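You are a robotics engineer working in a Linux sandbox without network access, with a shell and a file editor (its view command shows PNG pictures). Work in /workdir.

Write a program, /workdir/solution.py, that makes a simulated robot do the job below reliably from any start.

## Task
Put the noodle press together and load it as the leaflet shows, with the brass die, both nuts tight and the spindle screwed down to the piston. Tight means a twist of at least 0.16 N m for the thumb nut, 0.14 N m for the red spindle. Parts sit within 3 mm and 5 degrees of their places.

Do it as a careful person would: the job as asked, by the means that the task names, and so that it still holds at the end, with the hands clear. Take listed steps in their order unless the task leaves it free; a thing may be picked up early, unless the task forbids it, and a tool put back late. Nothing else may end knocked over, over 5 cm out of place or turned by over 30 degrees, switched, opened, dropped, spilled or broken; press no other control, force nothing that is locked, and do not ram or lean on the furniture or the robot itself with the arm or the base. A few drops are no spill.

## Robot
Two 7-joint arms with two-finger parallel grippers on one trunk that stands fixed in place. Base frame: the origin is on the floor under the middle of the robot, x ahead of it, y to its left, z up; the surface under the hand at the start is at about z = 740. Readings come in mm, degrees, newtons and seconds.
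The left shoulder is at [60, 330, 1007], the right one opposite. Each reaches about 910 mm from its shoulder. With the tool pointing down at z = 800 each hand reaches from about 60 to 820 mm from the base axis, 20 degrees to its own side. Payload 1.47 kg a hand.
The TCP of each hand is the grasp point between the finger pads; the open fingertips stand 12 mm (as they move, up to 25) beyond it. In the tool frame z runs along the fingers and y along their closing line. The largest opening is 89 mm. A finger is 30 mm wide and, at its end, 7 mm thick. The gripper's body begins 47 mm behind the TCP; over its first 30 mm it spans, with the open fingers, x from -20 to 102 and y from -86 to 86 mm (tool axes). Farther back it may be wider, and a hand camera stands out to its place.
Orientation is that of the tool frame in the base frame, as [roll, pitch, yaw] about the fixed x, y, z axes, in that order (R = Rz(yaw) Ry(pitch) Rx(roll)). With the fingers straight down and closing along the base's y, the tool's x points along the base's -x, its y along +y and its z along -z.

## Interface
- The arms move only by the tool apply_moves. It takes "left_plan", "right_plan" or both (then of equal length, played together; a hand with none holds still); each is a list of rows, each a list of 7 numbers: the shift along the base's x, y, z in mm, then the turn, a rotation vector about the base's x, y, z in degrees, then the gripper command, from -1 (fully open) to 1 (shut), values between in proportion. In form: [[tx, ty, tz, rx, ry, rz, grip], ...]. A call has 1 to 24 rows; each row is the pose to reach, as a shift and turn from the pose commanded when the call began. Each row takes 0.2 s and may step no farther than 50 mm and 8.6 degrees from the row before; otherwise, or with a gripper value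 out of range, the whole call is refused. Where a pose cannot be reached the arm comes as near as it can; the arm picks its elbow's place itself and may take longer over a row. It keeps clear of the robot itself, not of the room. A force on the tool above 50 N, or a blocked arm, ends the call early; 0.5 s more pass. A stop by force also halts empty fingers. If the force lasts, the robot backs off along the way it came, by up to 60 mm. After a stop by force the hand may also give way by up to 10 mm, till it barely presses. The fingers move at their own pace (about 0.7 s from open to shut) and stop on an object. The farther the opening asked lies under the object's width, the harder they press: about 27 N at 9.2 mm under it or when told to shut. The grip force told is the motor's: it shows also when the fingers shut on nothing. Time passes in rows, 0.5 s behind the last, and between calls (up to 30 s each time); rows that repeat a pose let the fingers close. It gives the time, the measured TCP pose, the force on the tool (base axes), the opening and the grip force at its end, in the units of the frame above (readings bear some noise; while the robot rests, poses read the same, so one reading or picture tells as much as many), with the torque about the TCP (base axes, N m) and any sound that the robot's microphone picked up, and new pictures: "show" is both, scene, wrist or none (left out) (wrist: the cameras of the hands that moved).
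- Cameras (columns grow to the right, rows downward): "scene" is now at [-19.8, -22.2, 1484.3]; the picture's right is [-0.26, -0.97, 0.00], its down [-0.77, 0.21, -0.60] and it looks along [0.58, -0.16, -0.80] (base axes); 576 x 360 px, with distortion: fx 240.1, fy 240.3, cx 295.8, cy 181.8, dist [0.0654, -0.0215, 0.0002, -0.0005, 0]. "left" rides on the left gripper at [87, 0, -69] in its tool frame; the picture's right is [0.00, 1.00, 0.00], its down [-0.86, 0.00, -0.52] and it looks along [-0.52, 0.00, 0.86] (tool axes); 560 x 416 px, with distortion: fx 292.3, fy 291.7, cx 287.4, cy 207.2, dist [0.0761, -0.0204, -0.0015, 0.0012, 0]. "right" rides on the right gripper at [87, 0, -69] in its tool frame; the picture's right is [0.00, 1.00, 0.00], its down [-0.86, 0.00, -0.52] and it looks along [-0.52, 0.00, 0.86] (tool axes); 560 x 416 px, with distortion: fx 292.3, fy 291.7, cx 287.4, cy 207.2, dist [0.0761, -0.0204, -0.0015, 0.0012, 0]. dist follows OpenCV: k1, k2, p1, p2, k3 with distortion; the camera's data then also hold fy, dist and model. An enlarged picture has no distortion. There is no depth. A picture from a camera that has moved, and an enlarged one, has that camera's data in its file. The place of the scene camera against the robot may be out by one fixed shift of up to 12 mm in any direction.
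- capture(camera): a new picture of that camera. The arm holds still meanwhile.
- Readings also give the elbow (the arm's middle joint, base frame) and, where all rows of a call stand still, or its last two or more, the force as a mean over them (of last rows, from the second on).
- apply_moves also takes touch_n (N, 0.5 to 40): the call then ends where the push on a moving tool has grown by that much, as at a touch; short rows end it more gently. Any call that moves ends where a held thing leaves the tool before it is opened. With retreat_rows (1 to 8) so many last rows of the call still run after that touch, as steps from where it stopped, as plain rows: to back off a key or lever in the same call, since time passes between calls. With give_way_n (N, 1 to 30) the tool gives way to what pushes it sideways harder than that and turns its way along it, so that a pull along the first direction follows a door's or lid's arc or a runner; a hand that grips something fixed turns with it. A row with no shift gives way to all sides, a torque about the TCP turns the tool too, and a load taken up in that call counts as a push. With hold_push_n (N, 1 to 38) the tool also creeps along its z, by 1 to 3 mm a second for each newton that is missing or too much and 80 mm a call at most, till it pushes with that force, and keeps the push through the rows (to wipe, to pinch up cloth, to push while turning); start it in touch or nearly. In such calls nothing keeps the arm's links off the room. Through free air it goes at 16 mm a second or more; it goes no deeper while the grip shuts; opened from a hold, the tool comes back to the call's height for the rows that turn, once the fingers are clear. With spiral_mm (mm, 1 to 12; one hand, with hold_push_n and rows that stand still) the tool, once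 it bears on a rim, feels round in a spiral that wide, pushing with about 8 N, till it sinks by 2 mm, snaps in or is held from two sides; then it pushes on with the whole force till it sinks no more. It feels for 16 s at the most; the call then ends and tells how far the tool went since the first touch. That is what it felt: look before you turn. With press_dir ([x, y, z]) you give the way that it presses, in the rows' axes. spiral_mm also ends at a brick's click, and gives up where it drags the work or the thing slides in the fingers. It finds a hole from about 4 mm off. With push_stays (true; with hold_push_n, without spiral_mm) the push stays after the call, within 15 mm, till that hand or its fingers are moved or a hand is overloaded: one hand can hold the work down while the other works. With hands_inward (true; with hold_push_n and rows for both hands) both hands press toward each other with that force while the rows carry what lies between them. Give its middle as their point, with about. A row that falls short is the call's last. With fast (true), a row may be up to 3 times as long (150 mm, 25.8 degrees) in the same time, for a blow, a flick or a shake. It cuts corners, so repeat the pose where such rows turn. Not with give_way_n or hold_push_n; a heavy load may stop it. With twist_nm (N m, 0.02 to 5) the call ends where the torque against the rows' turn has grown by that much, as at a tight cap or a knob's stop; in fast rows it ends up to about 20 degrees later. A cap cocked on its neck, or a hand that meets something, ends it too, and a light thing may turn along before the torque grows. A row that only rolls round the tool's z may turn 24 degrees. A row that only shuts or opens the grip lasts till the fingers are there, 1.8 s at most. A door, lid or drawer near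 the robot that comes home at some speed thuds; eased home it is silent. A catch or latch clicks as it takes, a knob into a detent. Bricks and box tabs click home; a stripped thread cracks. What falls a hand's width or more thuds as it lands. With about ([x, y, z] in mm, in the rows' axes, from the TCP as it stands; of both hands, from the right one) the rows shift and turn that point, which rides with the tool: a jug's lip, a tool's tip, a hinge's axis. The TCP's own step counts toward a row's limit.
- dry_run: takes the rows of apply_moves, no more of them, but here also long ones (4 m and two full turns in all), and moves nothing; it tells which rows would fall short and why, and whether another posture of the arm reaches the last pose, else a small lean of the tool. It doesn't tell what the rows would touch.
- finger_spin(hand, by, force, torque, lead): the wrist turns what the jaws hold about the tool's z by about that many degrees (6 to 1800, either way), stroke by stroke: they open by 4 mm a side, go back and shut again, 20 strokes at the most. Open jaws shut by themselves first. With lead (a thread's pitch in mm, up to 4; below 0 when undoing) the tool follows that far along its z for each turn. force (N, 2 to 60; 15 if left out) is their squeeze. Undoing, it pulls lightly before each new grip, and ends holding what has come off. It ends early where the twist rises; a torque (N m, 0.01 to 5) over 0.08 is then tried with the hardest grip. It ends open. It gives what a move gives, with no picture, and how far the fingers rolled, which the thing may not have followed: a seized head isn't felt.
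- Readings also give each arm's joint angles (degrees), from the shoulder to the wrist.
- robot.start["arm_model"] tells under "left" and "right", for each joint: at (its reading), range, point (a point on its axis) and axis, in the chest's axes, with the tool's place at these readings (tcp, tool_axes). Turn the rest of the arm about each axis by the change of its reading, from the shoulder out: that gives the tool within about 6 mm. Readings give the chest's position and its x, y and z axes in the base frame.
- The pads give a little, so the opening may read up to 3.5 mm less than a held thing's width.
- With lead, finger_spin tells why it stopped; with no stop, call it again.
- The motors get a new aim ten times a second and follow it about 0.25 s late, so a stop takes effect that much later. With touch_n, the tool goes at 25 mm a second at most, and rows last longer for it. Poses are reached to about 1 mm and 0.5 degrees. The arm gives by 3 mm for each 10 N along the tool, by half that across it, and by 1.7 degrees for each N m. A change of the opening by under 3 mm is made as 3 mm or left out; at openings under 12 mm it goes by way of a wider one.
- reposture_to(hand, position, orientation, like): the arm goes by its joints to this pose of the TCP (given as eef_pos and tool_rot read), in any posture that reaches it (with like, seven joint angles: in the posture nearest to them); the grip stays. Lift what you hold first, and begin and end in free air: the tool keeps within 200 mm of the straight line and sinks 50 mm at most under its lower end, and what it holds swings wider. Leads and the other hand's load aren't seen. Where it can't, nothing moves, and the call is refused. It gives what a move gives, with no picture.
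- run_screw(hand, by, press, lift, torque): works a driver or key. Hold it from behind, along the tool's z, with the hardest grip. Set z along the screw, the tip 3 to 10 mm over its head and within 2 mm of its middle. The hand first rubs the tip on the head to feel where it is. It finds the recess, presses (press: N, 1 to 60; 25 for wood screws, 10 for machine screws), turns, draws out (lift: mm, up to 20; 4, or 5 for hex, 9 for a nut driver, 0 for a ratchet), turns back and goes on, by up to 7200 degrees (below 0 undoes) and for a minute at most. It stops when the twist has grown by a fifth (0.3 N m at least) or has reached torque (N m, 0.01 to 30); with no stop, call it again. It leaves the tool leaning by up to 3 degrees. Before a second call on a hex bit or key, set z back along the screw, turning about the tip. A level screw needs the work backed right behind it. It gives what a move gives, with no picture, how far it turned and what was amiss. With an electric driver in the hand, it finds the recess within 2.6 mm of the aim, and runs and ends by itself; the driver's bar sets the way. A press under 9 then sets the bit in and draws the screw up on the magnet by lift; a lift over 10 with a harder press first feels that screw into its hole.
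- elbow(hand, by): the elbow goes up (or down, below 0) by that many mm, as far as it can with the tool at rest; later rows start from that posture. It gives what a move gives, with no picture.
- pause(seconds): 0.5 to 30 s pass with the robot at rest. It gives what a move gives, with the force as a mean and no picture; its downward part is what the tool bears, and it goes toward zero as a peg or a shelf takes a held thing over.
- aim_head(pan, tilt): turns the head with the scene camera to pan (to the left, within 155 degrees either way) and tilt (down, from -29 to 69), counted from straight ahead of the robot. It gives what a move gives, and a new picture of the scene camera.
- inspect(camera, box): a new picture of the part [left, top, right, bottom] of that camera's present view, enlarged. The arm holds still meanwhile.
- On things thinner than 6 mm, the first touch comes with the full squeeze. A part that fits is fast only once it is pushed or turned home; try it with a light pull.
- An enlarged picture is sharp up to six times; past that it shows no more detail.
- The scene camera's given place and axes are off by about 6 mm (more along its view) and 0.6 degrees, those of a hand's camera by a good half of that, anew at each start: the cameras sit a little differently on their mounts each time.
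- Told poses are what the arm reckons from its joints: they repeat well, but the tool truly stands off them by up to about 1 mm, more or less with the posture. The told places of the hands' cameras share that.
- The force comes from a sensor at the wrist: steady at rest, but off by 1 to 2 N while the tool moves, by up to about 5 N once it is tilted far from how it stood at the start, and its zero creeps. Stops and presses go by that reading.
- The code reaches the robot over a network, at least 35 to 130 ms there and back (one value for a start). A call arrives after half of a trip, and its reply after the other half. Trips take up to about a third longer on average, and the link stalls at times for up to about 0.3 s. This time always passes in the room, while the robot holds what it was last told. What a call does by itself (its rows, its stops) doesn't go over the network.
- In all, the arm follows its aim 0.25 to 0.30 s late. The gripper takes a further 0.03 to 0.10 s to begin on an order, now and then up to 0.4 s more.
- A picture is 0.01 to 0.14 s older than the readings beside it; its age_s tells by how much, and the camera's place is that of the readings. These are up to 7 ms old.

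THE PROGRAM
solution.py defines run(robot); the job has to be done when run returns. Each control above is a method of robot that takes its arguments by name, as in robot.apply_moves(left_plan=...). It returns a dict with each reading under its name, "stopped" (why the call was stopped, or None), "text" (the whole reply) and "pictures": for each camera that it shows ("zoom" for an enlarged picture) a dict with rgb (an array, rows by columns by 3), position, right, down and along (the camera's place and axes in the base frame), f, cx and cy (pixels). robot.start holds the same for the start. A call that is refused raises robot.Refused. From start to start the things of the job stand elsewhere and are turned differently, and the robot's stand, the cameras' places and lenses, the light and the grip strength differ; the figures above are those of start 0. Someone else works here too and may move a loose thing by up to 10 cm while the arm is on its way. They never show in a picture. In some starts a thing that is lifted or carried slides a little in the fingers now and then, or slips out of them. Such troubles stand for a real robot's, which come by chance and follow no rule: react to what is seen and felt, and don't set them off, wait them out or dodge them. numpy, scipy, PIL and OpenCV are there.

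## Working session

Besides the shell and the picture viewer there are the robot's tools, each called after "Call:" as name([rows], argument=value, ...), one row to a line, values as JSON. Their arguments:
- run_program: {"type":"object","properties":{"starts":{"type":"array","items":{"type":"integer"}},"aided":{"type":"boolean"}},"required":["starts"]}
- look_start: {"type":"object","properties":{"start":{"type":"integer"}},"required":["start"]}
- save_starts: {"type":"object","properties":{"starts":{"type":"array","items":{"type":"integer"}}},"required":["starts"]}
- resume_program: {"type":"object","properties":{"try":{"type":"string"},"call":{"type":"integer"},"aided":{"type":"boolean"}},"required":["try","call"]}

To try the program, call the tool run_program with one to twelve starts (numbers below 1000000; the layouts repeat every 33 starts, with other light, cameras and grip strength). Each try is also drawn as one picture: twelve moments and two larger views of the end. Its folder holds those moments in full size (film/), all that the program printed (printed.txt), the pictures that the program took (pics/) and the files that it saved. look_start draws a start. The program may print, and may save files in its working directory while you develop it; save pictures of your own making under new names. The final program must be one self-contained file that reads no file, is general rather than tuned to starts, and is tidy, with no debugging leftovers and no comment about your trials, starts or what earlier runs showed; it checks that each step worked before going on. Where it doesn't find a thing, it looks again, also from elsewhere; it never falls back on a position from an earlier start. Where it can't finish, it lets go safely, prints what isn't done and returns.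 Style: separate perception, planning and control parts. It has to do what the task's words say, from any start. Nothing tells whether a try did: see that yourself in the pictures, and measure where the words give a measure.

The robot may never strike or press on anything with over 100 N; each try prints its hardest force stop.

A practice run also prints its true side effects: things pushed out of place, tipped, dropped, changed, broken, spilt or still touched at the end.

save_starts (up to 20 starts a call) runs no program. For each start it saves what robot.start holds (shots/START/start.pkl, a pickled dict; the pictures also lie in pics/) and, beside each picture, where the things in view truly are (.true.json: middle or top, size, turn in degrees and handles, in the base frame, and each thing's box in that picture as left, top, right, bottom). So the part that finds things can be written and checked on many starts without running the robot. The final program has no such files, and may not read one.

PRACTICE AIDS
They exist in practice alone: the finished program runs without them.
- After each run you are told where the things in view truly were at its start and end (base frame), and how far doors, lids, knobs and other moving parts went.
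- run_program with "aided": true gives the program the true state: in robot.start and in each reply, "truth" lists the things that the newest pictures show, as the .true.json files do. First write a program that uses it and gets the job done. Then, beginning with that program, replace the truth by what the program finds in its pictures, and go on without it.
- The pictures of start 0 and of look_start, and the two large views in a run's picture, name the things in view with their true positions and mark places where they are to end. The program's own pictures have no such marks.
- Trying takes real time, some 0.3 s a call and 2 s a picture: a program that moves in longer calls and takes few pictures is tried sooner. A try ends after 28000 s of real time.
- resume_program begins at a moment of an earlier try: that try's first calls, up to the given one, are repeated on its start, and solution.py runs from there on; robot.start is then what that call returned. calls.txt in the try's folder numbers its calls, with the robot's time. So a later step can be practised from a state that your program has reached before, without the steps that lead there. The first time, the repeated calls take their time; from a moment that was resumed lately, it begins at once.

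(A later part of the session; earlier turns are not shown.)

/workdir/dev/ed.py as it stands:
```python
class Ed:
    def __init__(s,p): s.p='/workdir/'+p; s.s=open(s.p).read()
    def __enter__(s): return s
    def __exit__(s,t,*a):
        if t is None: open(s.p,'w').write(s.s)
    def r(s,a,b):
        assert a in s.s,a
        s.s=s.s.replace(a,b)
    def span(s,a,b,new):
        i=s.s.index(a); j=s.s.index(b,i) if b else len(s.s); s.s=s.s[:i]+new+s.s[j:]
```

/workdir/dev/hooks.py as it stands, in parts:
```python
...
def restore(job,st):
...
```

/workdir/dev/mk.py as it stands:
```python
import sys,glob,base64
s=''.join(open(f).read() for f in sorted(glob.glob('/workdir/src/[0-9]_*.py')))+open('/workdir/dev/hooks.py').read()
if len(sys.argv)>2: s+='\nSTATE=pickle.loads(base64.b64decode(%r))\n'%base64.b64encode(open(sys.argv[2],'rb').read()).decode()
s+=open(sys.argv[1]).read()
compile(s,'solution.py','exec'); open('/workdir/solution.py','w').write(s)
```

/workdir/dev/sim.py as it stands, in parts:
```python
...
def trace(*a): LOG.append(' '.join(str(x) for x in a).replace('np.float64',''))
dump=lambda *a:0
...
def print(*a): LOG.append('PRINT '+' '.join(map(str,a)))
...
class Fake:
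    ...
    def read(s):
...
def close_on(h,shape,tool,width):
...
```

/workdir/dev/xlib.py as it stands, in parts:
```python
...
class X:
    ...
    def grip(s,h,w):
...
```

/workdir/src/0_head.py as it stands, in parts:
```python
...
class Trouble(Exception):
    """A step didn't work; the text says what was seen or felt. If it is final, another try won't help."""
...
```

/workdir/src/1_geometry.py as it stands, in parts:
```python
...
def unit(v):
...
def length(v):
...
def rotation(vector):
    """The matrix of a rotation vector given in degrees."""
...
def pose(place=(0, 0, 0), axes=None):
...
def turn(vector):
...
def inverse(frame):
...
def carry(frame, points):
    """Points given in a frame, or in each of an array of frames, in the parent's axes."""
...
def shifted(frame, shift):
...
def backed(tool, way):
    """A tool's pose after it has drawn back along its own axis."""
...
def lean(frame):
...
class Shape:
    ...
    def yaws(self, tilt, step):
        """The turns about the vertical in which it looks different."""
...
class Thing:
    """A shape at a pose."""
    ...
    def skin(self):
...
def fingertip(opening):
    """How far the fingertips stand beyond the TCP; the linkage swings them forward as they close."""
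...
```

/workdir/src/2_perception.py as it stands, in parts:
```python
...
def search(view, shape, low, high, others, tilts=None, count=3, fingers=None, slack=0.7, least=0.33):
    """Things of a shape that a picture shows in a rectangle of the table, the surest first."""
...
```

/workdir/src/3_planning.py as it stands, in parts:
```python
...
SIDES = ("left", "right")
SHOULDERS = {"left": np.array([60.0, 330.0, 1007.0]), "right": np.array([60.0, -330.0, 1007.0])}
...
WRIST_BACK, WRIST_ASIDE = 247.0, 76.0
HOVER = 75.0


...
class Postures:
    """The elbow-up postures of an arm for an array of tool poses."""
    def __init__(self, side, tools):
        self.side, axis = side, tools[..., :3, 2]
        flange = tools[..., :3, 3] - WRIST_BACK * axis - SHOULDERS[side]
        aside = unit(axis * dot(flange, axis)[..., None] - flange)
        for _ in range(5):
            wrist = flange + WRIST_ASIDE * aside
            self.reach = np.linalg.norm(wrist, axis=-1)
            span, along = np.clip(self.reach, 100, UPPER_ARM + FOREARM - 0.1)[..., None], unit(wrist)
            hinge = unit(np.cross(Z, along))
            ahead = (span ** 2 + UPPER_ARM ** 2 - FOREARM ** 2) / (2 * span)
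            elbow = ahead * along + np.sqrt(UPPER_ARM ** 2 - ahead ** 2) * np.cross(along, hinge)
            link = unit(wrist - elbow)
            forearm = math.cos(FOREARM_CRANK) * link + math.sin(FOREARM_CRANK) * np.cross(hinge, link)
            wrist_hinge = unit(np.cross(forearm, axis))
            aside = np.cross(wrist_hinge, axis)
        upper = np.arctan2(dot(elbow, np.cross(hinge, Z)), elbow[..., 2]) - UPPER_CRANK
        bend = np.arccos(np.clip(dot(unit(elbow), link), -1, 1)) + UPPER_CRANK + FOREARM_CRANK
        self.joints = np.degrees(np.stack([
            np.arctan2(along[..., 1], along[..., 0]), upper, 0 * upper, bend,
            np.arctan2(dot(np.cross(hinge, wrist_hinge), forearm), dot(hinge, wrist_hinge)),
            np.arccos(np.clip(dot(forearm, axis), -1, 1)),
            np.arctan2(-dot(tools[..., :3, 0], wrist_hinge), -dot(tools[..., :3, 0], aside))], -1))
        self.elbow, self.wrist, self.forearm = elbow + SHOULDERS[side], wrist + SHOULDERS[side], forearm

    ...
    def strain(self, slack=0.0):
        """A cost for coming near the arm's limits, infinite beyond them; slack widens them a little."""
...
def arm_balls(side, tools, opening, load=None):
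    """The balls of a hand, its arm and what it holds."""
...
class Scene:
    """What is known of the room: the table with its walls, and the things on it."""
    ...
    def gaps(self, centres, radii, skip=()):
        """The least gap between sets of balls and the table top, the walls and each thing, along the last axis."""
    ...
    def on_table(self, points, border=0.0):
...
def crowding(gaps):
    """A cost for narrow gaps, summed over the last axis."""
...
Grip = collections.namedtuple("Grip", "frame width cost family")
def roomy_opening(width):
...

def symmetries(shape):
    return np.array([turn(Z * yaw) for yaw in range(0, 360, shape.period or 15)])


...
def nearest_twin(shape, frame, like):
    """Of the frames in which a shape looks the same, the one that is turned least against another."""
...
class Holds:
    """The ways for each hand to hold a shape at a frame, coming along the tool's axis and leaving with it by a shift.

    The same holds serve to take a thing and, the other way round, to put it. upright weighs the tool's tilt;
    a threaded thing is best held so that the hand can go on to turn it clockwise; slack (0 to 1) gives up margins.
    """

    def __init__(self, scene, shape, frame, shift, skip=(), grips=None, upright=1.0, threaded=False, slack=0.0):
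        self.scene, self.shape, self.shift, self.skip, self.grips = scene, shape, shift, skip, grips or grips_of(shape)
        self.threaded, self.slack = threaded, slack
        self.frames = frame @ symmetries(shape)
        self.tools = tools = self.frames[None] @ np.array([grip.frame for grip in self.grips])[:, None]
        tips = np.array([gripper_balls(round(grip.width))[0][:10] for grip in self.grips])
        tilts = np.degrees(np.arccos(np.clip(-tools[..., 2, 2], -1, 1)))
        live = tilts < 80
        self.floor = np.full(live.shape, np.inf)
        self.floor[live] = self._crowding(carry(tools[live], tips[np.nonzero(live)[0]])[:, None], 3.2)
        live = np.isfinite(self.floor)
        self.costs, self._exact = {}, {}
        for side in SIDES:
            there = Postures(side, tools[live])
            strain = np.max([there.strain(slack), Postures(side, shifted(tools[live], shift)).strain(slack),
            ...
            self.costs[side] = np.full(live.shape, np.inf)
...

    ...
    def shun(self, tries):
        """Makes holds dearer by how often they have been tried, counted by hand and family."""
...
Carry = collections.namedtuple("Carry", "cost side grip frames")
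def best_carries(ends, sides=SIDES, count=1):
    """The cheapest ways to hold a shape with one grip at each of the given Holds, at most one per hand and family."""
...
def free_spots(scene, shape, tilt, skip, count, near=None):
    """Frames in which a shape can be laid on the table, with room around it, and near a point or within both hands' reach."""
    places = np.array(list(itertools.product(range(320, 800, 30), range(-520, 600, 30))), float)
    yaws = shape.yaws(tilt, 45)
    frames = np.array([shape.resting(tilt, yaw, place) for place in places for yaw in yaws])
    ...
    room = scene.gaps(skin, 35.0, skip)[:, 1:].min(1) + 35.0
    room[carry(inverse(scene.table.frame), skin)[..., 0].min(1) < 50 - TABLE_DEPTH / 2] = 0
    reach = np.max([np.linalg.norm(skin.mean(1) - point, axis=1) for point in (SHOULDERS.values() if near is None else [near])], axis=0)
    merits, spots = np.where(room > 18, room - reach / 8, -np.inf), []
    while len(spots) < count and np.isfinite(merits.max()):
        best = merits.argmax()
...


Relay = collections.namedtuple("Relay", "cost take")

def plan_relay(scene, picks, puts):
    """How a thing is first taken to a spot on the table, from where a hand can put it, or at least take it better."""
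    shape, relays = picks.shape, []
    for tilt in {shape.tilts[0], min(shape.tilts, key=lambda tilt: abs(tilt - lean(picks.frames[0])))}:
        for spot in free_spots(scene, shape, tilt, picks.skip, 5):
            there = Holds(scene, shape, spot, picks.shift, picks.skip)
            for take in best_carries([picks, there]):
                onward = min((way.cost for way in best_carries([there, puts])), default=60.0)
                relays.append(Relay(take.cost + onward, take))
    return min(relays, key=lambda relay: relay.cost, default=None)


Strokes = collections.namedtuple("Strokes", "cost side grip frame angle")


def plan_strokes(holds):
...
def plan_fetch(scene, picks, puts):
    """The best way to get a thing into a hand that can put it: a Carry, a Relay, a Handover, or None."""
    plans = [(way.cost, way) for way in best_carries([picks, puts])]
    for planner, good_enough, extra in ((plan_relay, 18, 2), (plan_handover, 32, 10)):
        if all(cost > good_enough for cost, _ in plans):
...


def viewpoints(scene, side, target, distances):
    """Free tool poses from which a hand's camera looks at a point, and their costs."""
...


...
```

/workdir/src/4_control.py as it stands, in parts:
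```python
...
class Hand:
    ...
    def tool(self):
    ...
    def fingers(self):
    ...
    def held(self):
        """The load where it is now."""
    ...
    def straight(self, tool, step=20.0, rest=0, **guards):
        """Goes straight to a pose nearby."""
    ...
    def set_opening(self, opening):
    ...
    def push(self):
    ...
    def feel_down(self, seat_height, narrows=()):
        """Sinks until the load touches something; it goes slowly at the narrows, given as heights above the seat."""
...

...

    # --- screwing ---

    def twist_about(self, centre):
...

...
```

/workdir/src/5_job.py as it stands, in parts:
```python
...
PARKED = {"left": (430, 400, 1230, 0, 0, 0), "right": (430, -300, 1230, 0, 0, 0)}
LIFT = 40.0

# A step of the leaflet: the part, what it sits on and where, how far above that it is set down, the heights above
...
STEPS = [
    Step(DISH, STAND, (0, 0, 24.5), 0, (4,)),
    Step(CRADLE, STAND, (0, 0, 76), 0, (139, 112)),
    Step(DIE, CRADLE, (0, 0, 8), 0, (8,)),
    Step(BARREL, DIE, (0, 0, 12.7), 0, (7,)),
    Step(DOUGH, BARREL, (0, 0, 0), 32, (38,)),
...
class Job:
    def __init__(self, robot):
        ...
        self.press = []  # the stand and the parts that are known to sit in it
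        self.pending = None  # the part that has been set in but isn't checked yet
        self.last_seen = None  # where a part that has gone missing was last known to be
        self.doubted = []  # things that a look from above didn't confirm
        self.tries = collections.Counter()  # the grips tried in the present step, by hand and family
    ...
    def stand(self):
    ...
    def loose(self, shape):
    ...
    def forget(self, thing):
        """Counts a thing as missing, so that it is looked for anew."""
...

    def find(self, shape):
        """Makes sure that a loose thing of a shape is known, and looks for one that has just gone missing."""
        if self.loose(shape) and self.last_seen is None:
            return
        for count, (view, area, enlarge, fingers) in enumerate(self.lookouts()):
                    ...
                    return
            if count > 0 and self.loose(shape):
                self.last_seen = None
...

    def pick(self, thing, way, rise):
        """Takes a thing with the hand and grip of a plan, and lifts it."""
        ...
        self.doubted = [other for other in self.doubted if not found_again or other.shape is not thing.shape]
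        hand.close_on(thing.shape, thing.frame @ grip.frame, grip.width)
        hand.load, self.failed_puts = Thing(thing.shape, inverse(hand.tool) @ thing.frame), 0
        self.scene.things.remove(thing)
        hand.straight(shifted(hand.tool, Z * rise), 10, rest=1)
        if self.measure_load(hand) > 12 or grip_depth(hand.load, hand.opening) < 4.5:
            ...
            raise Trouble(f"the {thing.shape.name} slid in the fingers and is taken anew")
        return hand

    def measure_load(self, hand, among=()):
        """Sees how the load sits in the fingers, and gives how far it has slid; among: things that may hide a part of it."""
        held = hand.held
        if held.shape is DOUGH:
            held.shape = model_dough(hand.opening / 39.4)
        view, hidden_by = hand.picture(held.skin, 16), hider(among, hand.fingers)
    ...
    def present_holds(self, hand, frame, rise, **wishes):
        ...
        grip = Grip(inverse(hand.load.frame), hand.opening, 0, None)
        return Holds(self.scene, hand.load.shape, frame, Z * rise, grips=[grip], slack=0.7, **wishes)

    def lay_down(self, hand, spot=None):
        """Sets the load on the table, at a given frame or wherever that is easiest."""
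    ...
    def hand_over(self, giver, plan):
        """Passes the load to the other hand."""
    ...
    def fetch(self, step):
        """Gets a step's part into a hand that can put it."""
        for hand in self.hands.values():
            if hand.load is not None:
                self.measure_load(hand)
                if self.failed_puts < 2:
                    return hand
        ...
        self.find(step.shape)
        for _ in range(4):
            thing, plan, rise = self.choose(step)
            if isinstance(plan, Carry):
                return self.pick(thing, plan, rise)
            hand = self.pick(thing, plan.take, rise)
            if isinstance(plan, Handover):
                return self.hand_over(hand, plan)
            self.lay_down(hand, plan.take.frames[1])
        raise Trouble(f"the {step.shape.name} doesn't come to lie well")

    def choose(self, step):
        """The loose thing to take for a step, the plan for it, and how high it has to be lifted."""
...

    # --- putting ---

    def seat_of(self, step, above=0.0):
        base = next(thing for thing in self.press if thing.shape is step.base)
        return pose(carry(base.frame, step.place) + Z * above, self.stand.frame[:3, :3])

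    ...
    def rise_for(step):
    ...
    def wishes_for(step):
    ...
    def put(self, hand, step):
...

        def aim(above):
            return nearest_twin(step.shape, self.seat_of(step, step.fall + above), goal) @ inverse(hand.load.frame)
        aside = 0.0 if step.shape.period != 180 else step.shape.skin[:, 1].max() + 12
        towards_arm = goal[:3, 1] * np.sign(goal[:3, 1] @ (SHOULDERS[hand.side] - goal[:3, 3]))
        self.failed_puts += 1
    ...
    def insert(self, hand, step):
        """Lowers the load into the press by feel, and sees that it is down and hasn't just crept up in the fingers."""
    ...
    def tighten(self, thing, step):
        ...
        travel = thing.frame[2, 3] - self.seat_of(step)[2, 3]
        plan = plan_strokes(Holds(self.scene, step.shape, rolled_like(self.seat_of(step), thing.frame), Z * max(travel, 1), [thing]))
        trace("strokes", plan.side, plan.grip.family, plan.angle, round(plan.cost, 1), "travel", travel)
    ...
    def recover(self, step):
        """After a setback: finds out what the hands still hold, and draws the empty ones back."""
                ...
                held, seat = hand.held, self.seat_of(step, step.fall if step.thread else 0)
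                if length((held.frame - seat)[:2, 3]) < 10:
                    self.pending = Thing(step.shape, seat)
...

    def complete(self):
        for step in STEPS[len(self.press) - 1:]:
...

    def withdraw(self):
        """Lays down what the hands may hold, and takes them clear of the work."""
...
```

View /tmp/a.png

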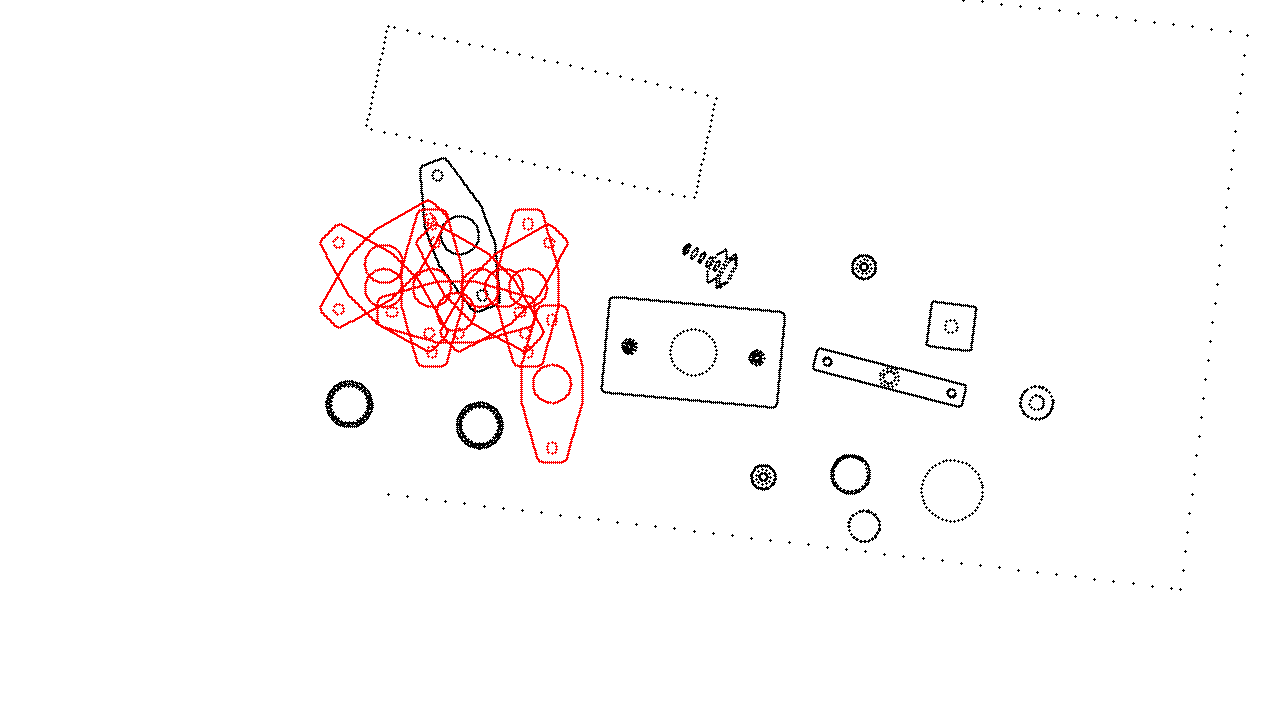

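```bash
cd /workdir; export OMP_NUM_THREADS=1; python3 - <<'E'
import sys; sys.path.insert(0,'dev')
from ed import Ed
with Ed('src/3_planning.py') as e:
    e.r('''def symmetries(shape):
    return np.array([turn(Z * yaw) for yaw in range(0, 360, shape.period or 15)])
''','''def symmetries(shape, spacing=15):
    """Turns that leave a shape the same to the fingers."""
    return np.array([turn(Z * yaw) for yaw in range(0, 360, 180 if shape.period == 180 else spacing)])
''')
    e.r('''    a threaded thing is best held so that the hand can go on to turn it clockwise; slack (0 to 1) gives up margins.
''','''    a threaded thing is best held so that the hand can go on to turn it clockwise; slack (0 to 1) gives up margins;
    spacing is the angle between the holds around a round thing.
''')
    e.r("threaded=False, slack=0.0):","threaded=False, slack=0.0, spacing=15):")
    e.r("self.frames = frame @ symmetries(shape)","self.frames = frame @ symmetries(shape, spacing)")
    e.r("yaws = shape.yaws(tilt, 45)","yaws = shape.yaws(tilt, 45 if tilt % 180 else 30)")
    e.r("< 50 - TABLE_DEPTH / 2] = 0","< 35 - TABLE_DEPTH / 2] = 0")
    e.r("np.where(room > 18, room - reach / 8, -np.inf)","np.where(room > 14, room - reach / 4, -np.inf)")
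    e.span("def plan_relay(scene, picks, puts):",'Strokes = collections','''def plan_relay(scene, picks, puts):
    """How a thing is first taken to a spot on the table, from where a hand can put it, or at least take it better."""
    shape, relays, no_way_on = picks.shape, [], 60.0
    for tilt in {shape.tilts[0], min(shape.tilts, key=lambda tilt: abs(tilt - lean(picks.frames[0])))}:
        for count, spot in enumerate(free_spots(scene, shape, tilt, picks.skip, 14)):
            if count >= 5 and any(relay.cost < no_way_on for relay in relays):
                break
            there = Holds(puts.scene, shape, spot, Z * LIFT, picks.skip, slack=picks.slack)
            for take in best_carries([picks, there]):
                onward = min((way.cost for way in best_carries([there, puts])), default=no_way_on)
                relays.append(Relay(take.cost + onward, take))
    return min(relays, key=lambda relay: relay.cost, default=None)


''')
    e.r("HOVER = 75.0\n","HOVER, LIFT = 75.0, 40.0\n")
    e.r('''    plans = [(way.cost, way) for way in best_carries([picks, puts])]
''','''    if not best_carries([picks]):
        return None
    plans = [(way.cost, way) for way in best_carries([picks, puts])]
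''')
with Ed('src/5_job.py') as e:
    e.r("LIFT = 40.0\n","CARE = [{}, {\"spacing\": 5}, {\"spacing\": 5, \"slack\": 0.7}]  # how holds are sought, from the usual way to the last resort\n")
    e.r("grips=[grip], slack=0.7, **wishes)","grips=[grip], **CARE[-1], **wishes)")
    e.span("    def choose(self, step):","    # --- putting ---",'''    def holds_for(self, scene, thing, step, care):
        """The holds for taking a loose thing, and those for putting it in a scene."""
        seat, rise = self.seat_of(step, step.fall), self.rise_for(step)
        lift = LIFT if thing.lies_on_table else max(LIFT, seat[2, 3] + rise - thing.frame[2, 3])
        return (Holds(self.scene, thing.shape, thing.frame, Z * lift, [thing], **care).shun(self.tries),
                Holds(scene, thing.shape, seat, Z * rise, [thing], **care, **self.wishes_for(step)))

    def choose(self, step):
        """The loose thing to take for a step, the plan for it, and the shift that lifts it."""
        things = sorted(self.loose(step.shape), key=lambda thing: length(thing.centre - self.seat_of(step)[:3, 3]) + 10 * lean(thing.frame))
        for care, thing in itertools.product(CARE, things):
            picks, puts = self.holds_for(self.scene, thing, step, care)
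            plan = plan_fetch(self.scene, picks, puts)
            if plan:
                return thing, plan, picks.shift
        self.forget(things[0])
        raise Trouble(f"no hand can bring the {step.shape.name} to its place")

    def bring_forward(self, step):
        """Moves a step's part to a free spot, if it couldn't be taken any more once the press has grown."""
        built = [Thing(earlier.shape, self.seat_of(earlier)) for earlier in STEPS[:STEPS.index(step)]]
        self.find(step.shape, 1 + sum(thing.shape is step.shape for thing in built))
        for thing in self.loose(step.shape):
            later = Scene(self.scene.table, self.scene.things + built)
            if not best_carries([Holds(later, thing.shape, thing.frame, Z * LIFT, [thing], slack=-0.3)]):
                for care in CARE:
                    picks, puts = self.holds_for(later, thing, step, care)
                    plan = best_carries([picks]) and plan_relay(self.scene, picks, puts)
                    trace("forward", thing.shape.name, care, plan and plan.cost)
                    if plan:
                        self.lay_down(self.pick(thing, plan.take, picks.shift), plan.take.frames[1])
                        break

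''')
    e.r("def pick(self, thing, way, rise):","def pick(self, thing, way, lift):")
    e.r("hand.straight(shifted(hand.tool, Z * rise), 10, rest=1)","hand.straight(shifted(hand.tool, lift), 10, rest=1)")
    e.r('''            thing, plan, rise = self.choose(step)
            if isinstance(plan, Carry):
                return self.pick(thing, plan, rise)
            hand = self.pick(thing, plan.take, rise)''','''            thing, plan, lift = self.choose(step)
            if isinstance(plan, Carry):
                return self.pick(thing, plan, lift)
            hand = self.pick(thing, plan.take, lift)''')
    e.r('''        base = next(thing for thing in self.press if thing.shape is step.base)
        return pose(carry(base.frame, step.place) + Z * above, self.stand.frame[:3, :3])''',
'''        bases = ([thing.frame for thing in self.press if thing.shape is step.base]
                 or [self.seat_of(earlier) for earlier in STEPS if earlier.shape is step.base])
        return pose(carry(bases[0], step.place) + Z * above, self.stand.frame[:3, :3])''')
    e.r('''

        def aim(above):
            return nearest_twin(step.shape, self.seat_of(step, step.fall + above), goal) @ inverse(hand.load.frame)''',
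'''
        yaw = pose(axes=self.stand.frame[:3, :3].T @ goal[:3, :3])

        def aim(above):
            return self.seat_of(step, step.fall + above) @ yaw @ inverse(hand.load.frame)''')
    e.span("    def complete(self):","    def withdraw(self):",'''    def persist(self, action, step):
        """Does something for a step, again after each setback."""
        for setbacks in itertools.count():
            dump(self, len(self.press) - 1)
            try:
                if setbacks:
                    self.recover(step)
                action(step)
                self.tries.clear()
                return
            except Trouble as trouble:
                print(f"setback: {trouble}")
                if trouble.final or setbacks >= 9:
                    raise

    def complete(self):
        for action, step in itertools.product((self.bring_forward, self.install), STEPS[len(self.press) - 1:]):
            self.persist(action, step)

''')
    e.r('''        self.pending = None
        self.tries.clear()
''','''        self.pending = None
''')
    e.r('''    def find(self, shape):
        """Makes sure that a loose thing of a shape is known, and looks for one that has just gone missing."""
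        if self.loose(shape) and self.last_seen is None:
            return''','''    def find(self, shape, needed=1):
        """Makes sure that enough loose things of a shape are known, and looks for one that has just gone missing."""
        enough = len(self.loose(shape)) >= needed
        if enough and self.last_seen is None:
            return''')
    e.r("            if count > 0 and self.loose(shape):","            if count > 0 and enough:")
E
timeout 570 python3 dev/sim.py [9,19,39,52] > /tmp/s0.txt & timeout 570 python3 dev/sim.py [71,86,93,1,2,5] > /tmp/s1.txt; wait; cat /tmp/s0.txt /tmp/s1.txt | sed "s/{'no hand can.*10}//" | cut -c1-260
```

```text
9 ok cpu 26 t 319 wind 0 over 0 {} 
19 ok cpu 21 t 266 wind 0 over 0 {} 
39 ok cpu 24 t 311 wind 0 over 0 {} 
52 ok cpu 32 t 299 wind 0 over 0 {} 
71 ok cpu 27 t 269 wind 0 over 0 {} 
86 ok cpu 25 t 295 wind 0 over 0 {} 
93 ok cpu 17 t 243 wind 0 over 0 {} 
1 ok cpu 16 t 253 wind 0 over 0 {} 
2 ok cpu 18 t 265 wind 0 over 0 {} 
5 FAIL no hand can bring the cross bar to its place cpu 12 t 113 wind 0 over 0  ('stand', array([626., 206.]), 108, [('cross bar', array([838.,  16.]), -71)])
```

```bash
cd /workdir; export OMP_NUM_THREADS=1; python3 - <<'E'
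import sys; sys.path.insert(0,'dev')
from ed import Ed
with Ed('src/3_planning.py') as e:
    e.r('''def viewpoints(scene, side, target, distances):''','''Drag = collections.namedtuple("Drag", "cost take shift")


def plan_touch(scene, side, thing, shift):
    """The best way to set the corner of the shut fingertips on a thing's top and to move them by a shift."""
    points = [np.append((thing.centre + way * unit(shift))[:2], thing.skin[:, 2].max()) for way in (0, 30)]
    point, tools = points[int(thing.distance(points[0]) > 9)], []
    for azimuth, pitch in itertools.product(range(0, 360, 10), (-55, -45, -35, -25, 25, 35, 45, 55)):
        axes = rotation(Z * azimuth) @ rotation(Y * (180 + pitch))
        tools.append(pose(point, axes) @ pose((15 * np.sign(axes[2, 0]), 0, -fingertip(0))))
    tools = np.array(tools)
    ways = np.stack([shifted(tools, part) for part in np.linspace(0, shift, 6)] + [backed(tools, HOVER), shifted(tools, shift + Z * LIFT)], 1)
    costs = Postures(side, ways).strain(0.5).max(1) + crowding(scene.gaps(*arm_balls(side, ways, roomy_opening(0)), [thing]).min(1) - 3)
    return Carry(costs.min(), side, Grip(inverse(thing.frame) @ tools[costs.argmin()], 0.0, 0.0, None), [thing.frame])


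def plan_drag(scene, thing):
    """How a flat thing that no hand can take is drawn over the table, best of all to where a hand can."""
    drags = []
    for side, heading, way in itertools.product(SIDES, (0, -25, 25, -50, 50), (40, 80, 120, 160, 200)):
        shift = way * rotation(Z * heading) @ unit((SHOULDERS[side] - thing.centre) * (1, 1, 0))
        room = scene.gaps(thing.skin + np.linspace(0, shift, 12)[:, None], 0.0, [thing])[:, 1:].min(1)
        if thing.skin[:, 2].max() < TABLE_Z + 32 and room.min() > min(room[0] - 1, 10) and scene.on_table(thing.skin + shift, 20):
            take = plan_touch(scene, side, thing, shift)
            if np.isfinite(take.cost):
                picks = best_carries([Holds(scene, thing.shape, shifted(thing.frame, shift), Z * LIFT, [thing])])
                distance = min(length(thing.centre + shift - shoulder) for shoulder in SHOULDERS.values())
                drags.append(Drag(take.cost + (picks[0].cost + way / 100 if picks else distance / 10), take, shift))
    trace("drags", [(d.take.side, np.round(d.shift), round(d.cost, 1)) for d in sorted(drags, key=lambda drag: drag.cost)[:4]])
    return min(drags, key=lambda drag: drag.cost, default=None)


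def viewpoints(scene, side, target, distances):''')
with Ed('src/4_control.py') as e:
    e.r('''    # --- screwing ---
''','''    def drag(self, tool, shift):
        """Sets the shut fingertips on a thing, and draws it along the table under a light push."""
        self.set_opening(0.0)
        self.straight(shifted(tool, Z * 10))
        self.feel_down(tool[2, 3] - 4, (4,))
        self.straight(shifted(self.tool, shift), 6, hold_push_n=6.0, press_dir=[0, 0, -1])
        self.straight(shifted(self.tool, Z * LIFT), 10, rest=1)
        self.set_opening(roomy_opening(0))

    # --- screwing ---
''')
with Ed('src/5_job.py') as e:
    e.r("Z * max(travel, 1), [thing]))","Z * max(travel, 1), [thing],\n                                  spacing=step.shape.period or 15))")
    e.r('''    def pick(self, thing, way, lift):
        """Takes a thing with the hand and grip of a plan, and lifts it."""
''','''    def reach_for(self, thing, way):
        """Brings the hand of a plan over a thing, and sees that this still lies as planned; gives the hand."""
''')
    e.r('''        hand.close_on(thing.shape, thing.frame @ grip.frame, grip.width)
        hand.load, self.failed_puts''','''        return hand

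    def pick(self, thing, way, lift):
        """Takes a thing with the hand and grip of a plan, and lifts it."""
        hand = self.reach_for(thing, way)
        hand.close_on(thing.shape, thing.frame @ way.grip.frame, way.grip.width)
        hand.load, self.failed_puts''')
    e.r('''        for _ in range(4):
            thing, plan, lift = self.choose(step)
            if isinstance(plan, Carry):
                return self.pick(thing, plan, lift)
            hand = self.pick(thing, plan.take, lift)
            if isinstance(plan, Handover):
                return self.hand_over(hand, plan)
            self.lay_down(hand, plan.take.frames[1])
''','''        for _ in range(5):
            thing, plan, lift = self.choose(step)
            if isinstance(plan, Carry):
                return self.pick(thing, plan, lift)
            if isinstance(plan, Handover):
                return self.hand_over(self.pick(thing, plan.take, lift), plan)
            if isinstance(plan, Relay):
                self.lay_down(self.pick(thing, plan.take, lift), plan.take.frames[1])
            else:
                self.reach_for(thing, plan.take).drag(thing.frame @ plan.take.grip.frame, plan.shift)
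                thing.frame = shifted(thing.frame, plan.shift)
''')
    e.r('''            plan = plan_fetch(self.scene, picks, puts)
''','''            plan = plan_fetch(self.scene, picks, puts) or care is CARE[-1] and plan_drag(self.scene, thing)
''')
    e.r('''        self.find(step.shape, 1 + sum(''','''        for hand in self.hands.values():
            if hand.load is not None:
                self.lay_down(hand)
        self.find(step.shape, 1 + sum(''')
    e.r("if length((held.frame - seat)[:2, 3]) < 10:","if step is STEPS[len(self.press) - 1] and length((held.frame - seat)[:2, 3]) < 10:")
E
python3 dev/sim.py [5] v | cut -c1-260 | grep -v closed; ls runs/026_start5/state*
```

```text
5 ok cpu 28 t 257 wind 0 over 0 {} 
forward cross bar {} []
forward cross bar {'spacing': 5} []
forward cross bar {'spacing': 5, 'slack': 0.7} []
plans dish [('Carry', (2.3), 'left', (0, -5, 180))]
plans cradle [('Carry', (4.7), 'left', (0, -5, 180))]
plans brass die [('Carry', (5.6), 'left', (0, 5, 0))]
plans barrel [('Carry', (1.7), 'left', (0, 0, 180))]
plans dough [('Carry', (3.6), 'left', (0, 0, 0))]
plans piston [('Carry', (3.2), 'left', (0, 0, 0))]
drags [('right', array([-110.,  -49.,    0.]), (11.8)), ('right', array([ -55., -192.,    0.]), (81.5)), ('right', array([-79., -91.,   0.]), (82.4)), ('right', array([ -44., -154.,    0.]), (83.4))]
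plans cross bar [('Carry', (8.6), 'left', (0, -15, 0))]
plans thumb nut [('Carry', (4.2), 'left', (0, 5, 0))]
strokes left (0, 0, 0) 180 5.5 travel 9.0
on thread [0. 0. 0.] 1
PRINT the thumb nut is tight at 0.30 N m
plans thumb nut [('Carry', (4.7), 'left', (0, -5, 0))]
strokes left (0, 0, 0) 180 6.3 travel 9.0
on thread [0. 0. 0.] 1
PRINT the thumb nut is tight at 0.30 N m
plans spindle [('Carry', (8.6), 'right', (0, 37, 180))]
strokes left (0, 0, 0) 180 4.4 travel 17.0
on thread [0. 0. 0.] 1
PRINT the spindle is tight at 0.30 N m
runs/026_start5/state_c112.pkl
runs/026_start5/state_c138.pkl
runs/026_start5/state_c162.pkl
runs/026_start5/state_c183.pkl
runs/026_start5/state_c186.pkl
runs/026_start5/state_c189.pkl
runs/026_start5/state_c192.pkl
runs/026_start5/state_c195.pkl
runs/026_start5/state_c198.pkl
runs/026_start5/state_c201.pkl
runs/026_start5/state_c204.pkl
runs/026_start5/state_c207.pkl
runs/026_start5/state_c38.pkl
runs/026_start5/state_c61.pkl
runs/026_start5/state_c89.pkl
```

```bash
cd /workdir; export OMP_NUM_THREADS=1; cat > dev/x6.py <<'E'
def run(robot):
    job=Job(robot); restore(job,STATE)
    try: job.persist(job.install,STEPS[len(job.press)-1])
    except Trouble as t: trace('GAVE UP',t)
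    except Exception: traceback.print_exc()
E
python3 dev/mk.py dev/x6.py runs/026_start5/state_c183.pkl; (nohup python3 dev/sim.py 100 170 > /tmp/s0.txt 2>&1 &) ; (nohup python3 dev/sim.py 170 240 > /tmp/s1.txt 2>&1 &); sleep 3
```

```text
(no output)
```

Call:
resume_program(try="026_start5", call=183, aided=true)

```text
start 5: the program ran to its end; ended at 504 s after 56 calls; force stops 0; side effects: none; picture: runs/033_start5/film.png
truly, at the start (base frame, mm): noodle press stand middle [626.0, 206.0, 847.0], turned 108.0 degrees; noodle dish middle [408.0, 323.0, 759.0], turned 102.0 degrees; wooden cradle middle [525.0, 532.0, 748.0], turned 126.0 degrees; brass die middle [339.0, 419.0, 750.0], turned -11.0 degrees; steel barrel middle [436.0, 67.0, 775.0], turned -144.0 degrees; rice dough middle [417.0, -8.0, 766.0], turned 10.0 degrees; piston middle [461.0, 165.0, 757.0], turned 121.0 degrees; cross bar middle [838.0, 16.0, 749.0], turned -71.0 degrees; thumb nut middle [384.0, 194.0, 748.0], turned -34.0 degrees; thumb nut middle [607.0, 22.0, 748.0], turned 100.0 degrees; red spindle middle [682.0, -217.0, 756.0], turned -138.0 degrees; slotted steel die middle [340.0, 551.0, 750.0], turned -77.0 degrees; dough board middle [515.0, -178.0, 742.0], turned -77.0 degrees; spindle rest middle [686.0, -123.0, 755.0], turned -77.0 degrees; noodle press leaflet middle [822.0, 384.0, 873.0], turned -90.0 degrees
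truly, at the end (base frame, mm): noodle press stand middle [626.0, 206.0, 847.0], turned 108.0 degrees; noodle dish middle [627.0, 206.0, 783.0], turned 14.0 degrees; wooden cradle middle [626.0, 206.0, 824.0], turned 108.0 degrees; brass die middle [627.0, 206.0, 834.0], turned -52.0 degrees; steel barrel middle [628.0, 207.0, 872.0], turned -126.0 degrees; piston middle [628.0, 206.0, 907.0], turned 125.0 degrees; cross bar middle [689.0, -29.0, 749.0], turned -67.0 degrees; thumb nut middle [384.0, 194.0, 748.0], turned -34.0 degrees; thumb nut middle [607.0, 22.0, 748.0], turned 100.0 degrees; red spindle middle [682.0, -217.0, 756.0], turned -138.0 degrees; dough board middle [515.0, -178.0, 742.0], turned -77.0 degrees; spindle rest middle [682.0, -126.0, 755.0], turned -72.0 degrees
setback: the cross bar lies differently than seen before
setback: the cross bar lies differently than seen before
setback: the cross bar isn't where it was seen
setback: the cross bar lies differently than seen before
setback: the cross bar lies differently than seen before
setback: the cross bar lies differently than seen before
setback: the cross bar lies differently than seen before
setback: the fingers didn't close on the cross bar
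setback: the cross bar lies differently than seen before
setback: the cross bar lies differently than seen before
```

```bash
cd /workdir; grep -v " J " runs/033_start5/log.txt | cut -c1-200; python3 dev/sheet.py 033 1 12
```

```text
[184 333s] == step 6
[187 337s]    suspect [835.08  15.68 747.71] 0.80 1.93 [(180, 0.78, 1.96, 0.41)]
[187 337s] drags [('right', ([-110.,  -49.,    0.]), (10.7)), ('right', ([ -56., -192.,    0.]), (80.9)), ('right', ([-79., -90.,   0.]), (81.4)), ('right', ([ -44., -154.,    0.]), (82.7))]
[192 356s] look cross bar [(([2.41, 1.34, 1.34]), 0.79, 2.04, 0.51, 0.0), (([4.76, 4.82, 1.1 ]), 0.62, 1.66, 0.72, 180.0), (([ 6.1 , -2.77,  6.61]), 0.52, 1.57, 0.77, 90.0)]
[192 356s]       err [ 0.84 -0.92 -0.26]
[192 356s] PRINT setback: the cross bar lies differently than seen before
[192 356s] == step 6
[192 356s] drags [('right', ([-110.,  -49.,    0.]), (11.5)), ('right', ([ -55., -192.,    0.]), (81.5)), ('right', ([-79., -90.,   0.]), (82.4)), ('right', ([ -44., -154.,    0.]), (83.4))]
[194 363s] look cross bar [(([-0.15,  0.04, -0.23]), 0.79, 1.87, 0.5, 0.0), (([ 1.98,  3.41, -0.45]), 0.61, 1.64, 0.71, 180.0), (([1.77, 1.69, 5.28]), 0.51, 1.53, 0.75, 90.0)]
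[194 363s]       err [ 0.7  -0.88 -0.48]
[200 376s] plans cross bar [('Carry', (8.4), 'left', (0, 15, 180))]
[206 389s] look cross bar [(([-18.4 ,   8.9 ,   5.52]), 0.48, 1.36, 0.39, 90.0)]
[206 389s]       err [21.58  4.41  5.03]
[206 389s] PRINT setback: the cross bar lies differently than seen before
[206 389s] == step 6
[206 389s] plans cross bar [('Relay', (68.9), 'left', (3, 5, 180))]
[208 394s] look cross bar []
[209 394s] look wider cross bar [(([-14.1 ,   6.13,  -0.18]), 0.37, 1.21, 0.45, 90.0)]
[209 394s]       err [ 7.48 10.54  4.85]
[209 394s] PRINT setback: the cross bar isn't where it was seen
[209 394s] == step 6
[213 405s]    suspect [706.08 -52.97 753.93] 0.44 1.26 []
[214 405s]    suspect [490.39  75.07 748.61] 0.42 1.20 [(180, 0.51, 1.21, 0.25)]
[214 405s] plans cross bar [('Relay', (65.5), 'left', (0, -180, 0)), ('Handover', (19.5), 'right', (1, 165, 180))]
[217 434s] look cross bar []
[218 434s] look wider cross bar [(([-134.39,   61.2 ,    6.39]), 0.51, 1.14, 0.26, 90.0), (([-132.51,   -0.99,   -0.08]), 0.52, 1.11, 0.19, 180.0), (([-81.34,  -7.47,   5.41]), 0.47, 1.04, 0.02, 90.0)
[218 434s]       err [-297.64  -50.92 -116.91]
[218 434s] PRINT setback: the cross bar lies differently than seen before
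[218 434s] == step 6
[218 434s] plans cross bar [('Relay', (67.1), 'right', (3, -180, 0)), ('Handover', (18.7), 'right', (3, 10, 0))]
[222 446s] look cross bar [(([-17.2 ,  -3.18,  -6.53]), 0.45, 1.25, 0.73, 180.0)]
[222 446s]       err [-314.84  -54.1  -123.44]
[222 446s] PRINT setback: the cross bar lies differently than seen before
[222 446s] == step 6
[222 446s] plans cross bar [('Relay', (65.6), 'right', (0, -180, 0)), ('Handover', (19.8), 'right', (2, -165, 0))]
[224 468s] look cross bar [(([  9.36, -22.95,   5.4 ]), 0.54, 1.5, 0.5, 90.0), (([  0.61, -19.  ,  -0.05]), 0.44, 1.15, 0.79, 180.0)]
[224 468s]       err [-305.48  -77.05 -118.04]
[224 468s] PRINT setback: the cross bar lies differently than seen before
[224 468s] == step 6
[224 468s] plans cross bar [('Relay', (67.2), 'right', (3, 0, 180)), ('Handover', (18.9), 'right', (3, 5, 180))]
[226 474s] look cross bar [(([  4.71, -18.86,  -0.03]), 0.53, 1.55, 0.47, 90.0)]
[226 474s]       err [-300.77  -95.91 -118.07]
[226 474s] PRINT setback: the cross bar lies differently than seen before
[226 474s] == step 6
[226 474s] plans cross bar [('Relay', (67.2), 'right', (3, 0, 180)), ('Handover', (19.1), 'right', (3, 165, 180))]
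[228 481s] look cross bar [(([0.08, 0.25, 0.05]), 0.57, 1.85, 0.61, 90.0)]
[228 481s]       err [-300.69  -95.65 -118.02]
[233 489s] closed cross bar 0.00 20.1 push [0.  0.1 0. ]
[235 492s] PRINT setback: the fingers didn't close on the cross bar
[235 492s] == step 6
[235 492s] plans cross bar [('Relay', (67.2), 'right', (3, 0, 180)), ('Handover', (19.2), 'right', (3, 10, 180))]
[237 498s] look cross bar [(([  4.75, -19.36,  -0.03]), 0.61, 1.66, 0.45, 90.0), (([-18.43,  -7.01,  -5.45]), 0.57, 1.08, 0.54, 180.0)]
[237 498s]       err [-295.94 -115.01 -118.06]
[237 498s] PRINT setback: the cross bar lies differently than seen before
[237 498s] == step 6
[237 498s] plans cross bar [('Relay', (67.2), 'right', (3, 0, 180)), ('Handover', (19.6), 'right', (3, 15, 180))]
[239 504s] look cross bar [(([  4.99, -20.67,   0.05]), 0.66, 1.7, 0.41, 90.0), (([-20.14,  -3.62,  -5.35]), 0.47, 1.01, 0.55, 180.0)]
[239 504s]       err [-290.95 -135.68 -118.01]
[239 504s] PRINT setback: the cross bar lies differently than seen before
[239 504s] GAVE UP the cross bar lies differently than seen before
12
```

View /tmp/a.png

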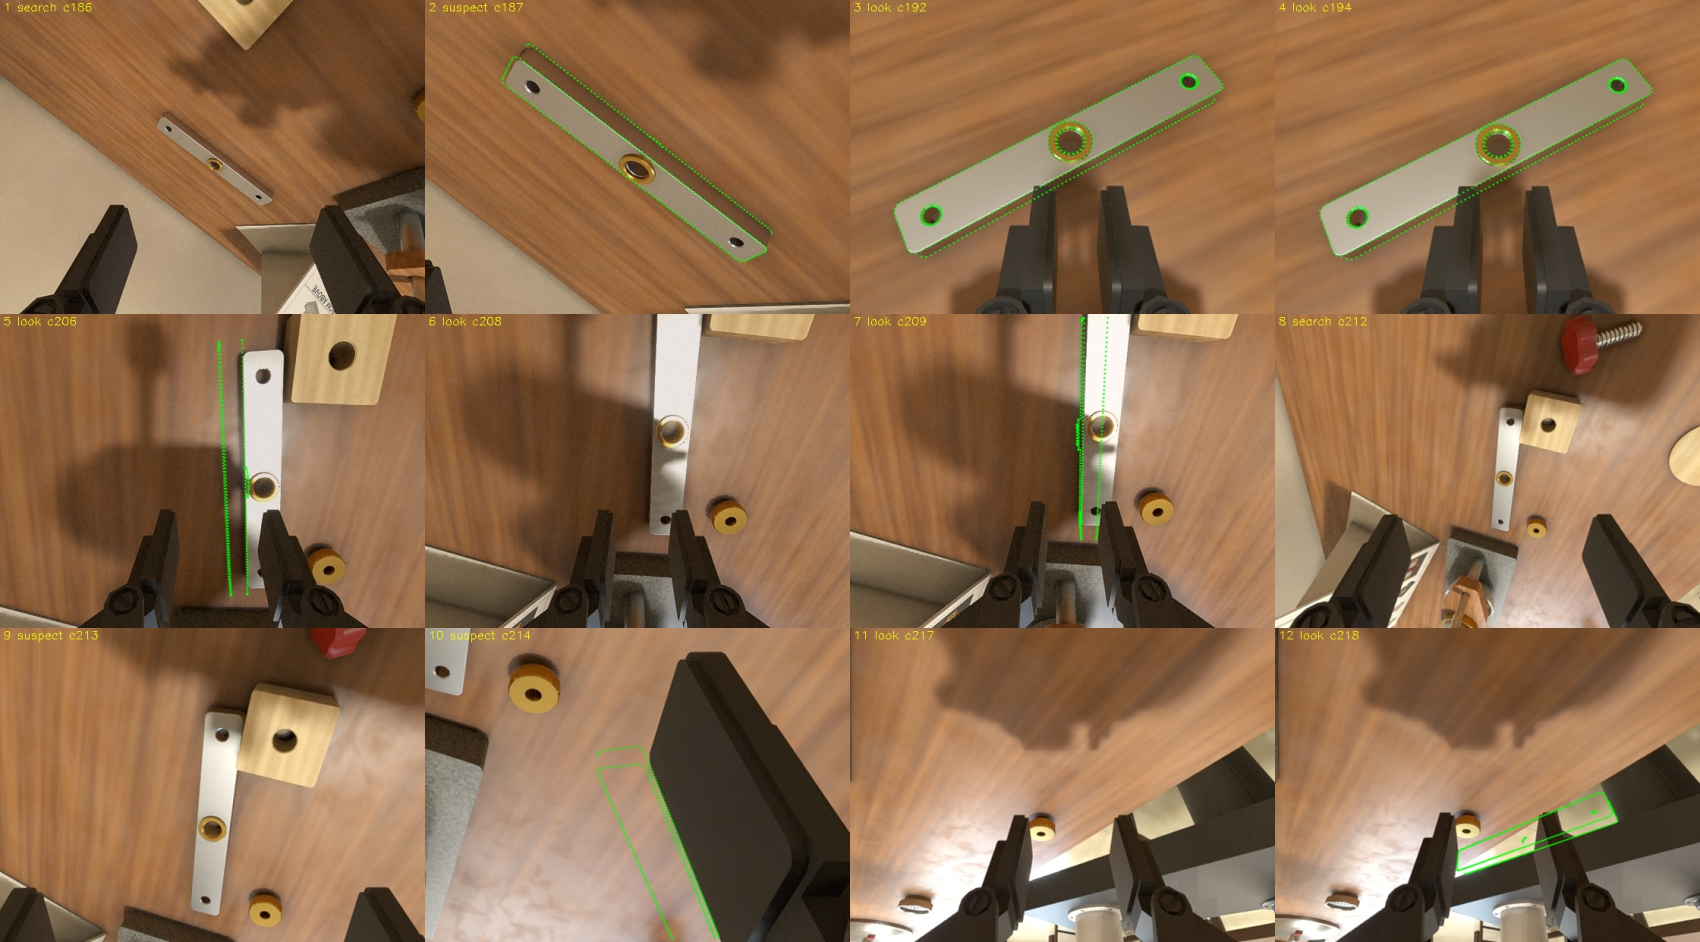

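```bash
cd /workdir; grep " J " runs/033_start5/log.txt | awk -F'[ []' '$2>=193 && $2<=201' | cut -c1-200; sed -n 194,202p runs/033_start5/calls.txt; cat /tmp/s0.txt /tmp/s1.txt | wc -l; cat /tmp/s0.txt /tmp/s1.txt | grep -v "over 0 {}" | sed "s/{'no hand can.*10}//" | cut -c1-260; pgrep -f dev/sim.py; cat > /tmp/q.py <<'E'
import re,glob,collections,numpy as np
S=collections.defaultdict(list)
for f in glob.glob('/workdir/runs/02[567]*/log.txt'):
    L=open(f).read().split('\n')
    for a,b in zip(L,L[1:]):
        m=re.search(r'\] look (wider )?([a-z ]+) \[\(\(\[.*?\]\), ([\d.]+), ([\d.]+), ([\d.]+), ([\d.]+)\)',a)
        if m and 'err' in b:
            e=np.linalg.norm([float(x) for x in re.findall(r'-?\d+\.\d*',b.split('err')[1])])
            S[m[2],bool(m[1]),e<5].append([float(m[i]) for i in (3,4,5)])
for k in sorted(S):
    v=np.array(S[k]); print(k,len(v),'score',np.sort(v[:,0])[:4],np.median(v[:,0]),'rank',np.sort(v[:,1])[:3],'col',np.sort(v[:,2])[:3])
E
python3 /tmp/q.py
```

```text
194 363.1 s inspect
195 364.7 s apply_moves
196 366.1 s apply_moves
197 368.7 s apply_moves
198 373.3 s apply_moves
199 374.9 s apply_moves
200 376.1 s apply_moves
201 378.9 s apply_moves
202 381.1 s apply_moves
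103
105 FAIL the cradle doesn't come to lie well cpu 75 t 645 wind 0 over 0 {"the cradle doesn't come to lie well": 10} ('stand', array([745., -58.]), 88, [('cradle', array([590.,  80.]), 120)])
113 FAIL the cradle doesn't come to lie well cpu 111 t 649 wind 0 over 0 {"the cradle doesn't come to lie well": 10} ('stand', array([725., -23.]), 85, [('cradle', array([ 530., -220.]), 0)])
121 FAIL the cradle doesn't come to lie well cpu 89 t 626 wind 0 over 0 {"the cradle doesn't come to lie well": 10} ('stand', array([745., -58.]), 88, [('cradle', array([ 560., -280.]), 0)])
220 FAIL no hand can bring the cross bar to its place cpu 42 t 165 wind 1 over 0  ('stand', array([627., 129.]), 34, [('cross bar', array([781., -73.]), -66)])
3338
3340
('barrel', False, np.True_) 32 score [0.8  0.81 0.81 0.81] 0.875 rank [1.94 1.94 1.97] col [0.37 0.44 0.47]
('barrel', True, np.True_) 3 score [0.58 0.76 0.8 ] 0.76 rank [1.8  1.84 1.96] col [0.58 0.62 0.75]
('brass die', False, np.True_) 37 score [0.82 0.83 0.85 0.85] 0.88 rank [2.17 2.19 2.2 ] col [0.4  0.46 0.46]
('brass die', True, np.True_) 2 score [0.64 0.71] 0.675 rank [1.76 2.16] col [0.  0.8]
('cradle', False, np.True_) 35 score [0.61 0.64 0.64 0.64] 0.68 rank [1.37 1.4  1.4 ] col [0. 0. 0.]
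('cradle', True, np.True_) 3 score [0.59 0.67 0.7 ] 0.67 rank [1.43 1.47 1.92] col [0.12 0.39 0.66]
('cross bar', False, np.True_) 33 score [0.55 0.57 0.59 0.6 ] 0.66 rank [1.51 1.53 1.54] col [0.45 0.47 0.48]
('dish', False, np.True_) 33 score [0.76 0.76 0.79 0.8 ] 0.87 rank [1.91 1.97 2.03] col [0.03 0.29 0.34]
('dish', True, np.True_) 3 score [0.61 0.86 0.91] 0.86 rank [1.75 1.84 1.98] col [0.43 0.45 0.64]
('dough', False, np.True_) 32 score [0.49 0.75 0.76 0.78] 0.86 rank [1.37 1.63 1.74] col [0.27 0.28 0.31]
('piston', False, np.True_) 31 score [0.71 0.76 0.77 0.77] 0.85 rank [1.9  1.91 1.98] col [0.1  0.16 0.18]
('spindle', False, np.False_) 5 score [0.38 0.46 0.49 0.63] 0.49 rank [1.05 1.7  1.7 ] col [0.1  0.39 0.43]
('spindle', False, np.True_) 27 score [0.45 0.64 0.67 0.71] 0.77 rank [1.27 1.64 1.65] col [0.15 0.16 0.19]
('spindle', True, np.False_) 1 score [0.44] 0.44 rank [1.18] col [0.18]
('spindle', True, np.True_) 1 score [0.49] 0.49 rank [1.16] col [0.24]
('thumb nut', False, np.False_) 1 score [0.67] 0.67 rank [1.8] col [0.47]
('thumb nut', False, np.True_) 56 score [0.75 0.78 0.8  0.8 ] 0.84 rank [2.02 2.03 2.07] col [0.   0.33 0.34]
('thumb nut', True, np.True_) 1 score [0.68] 0.68 rank [1.7] col [0.14]
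```

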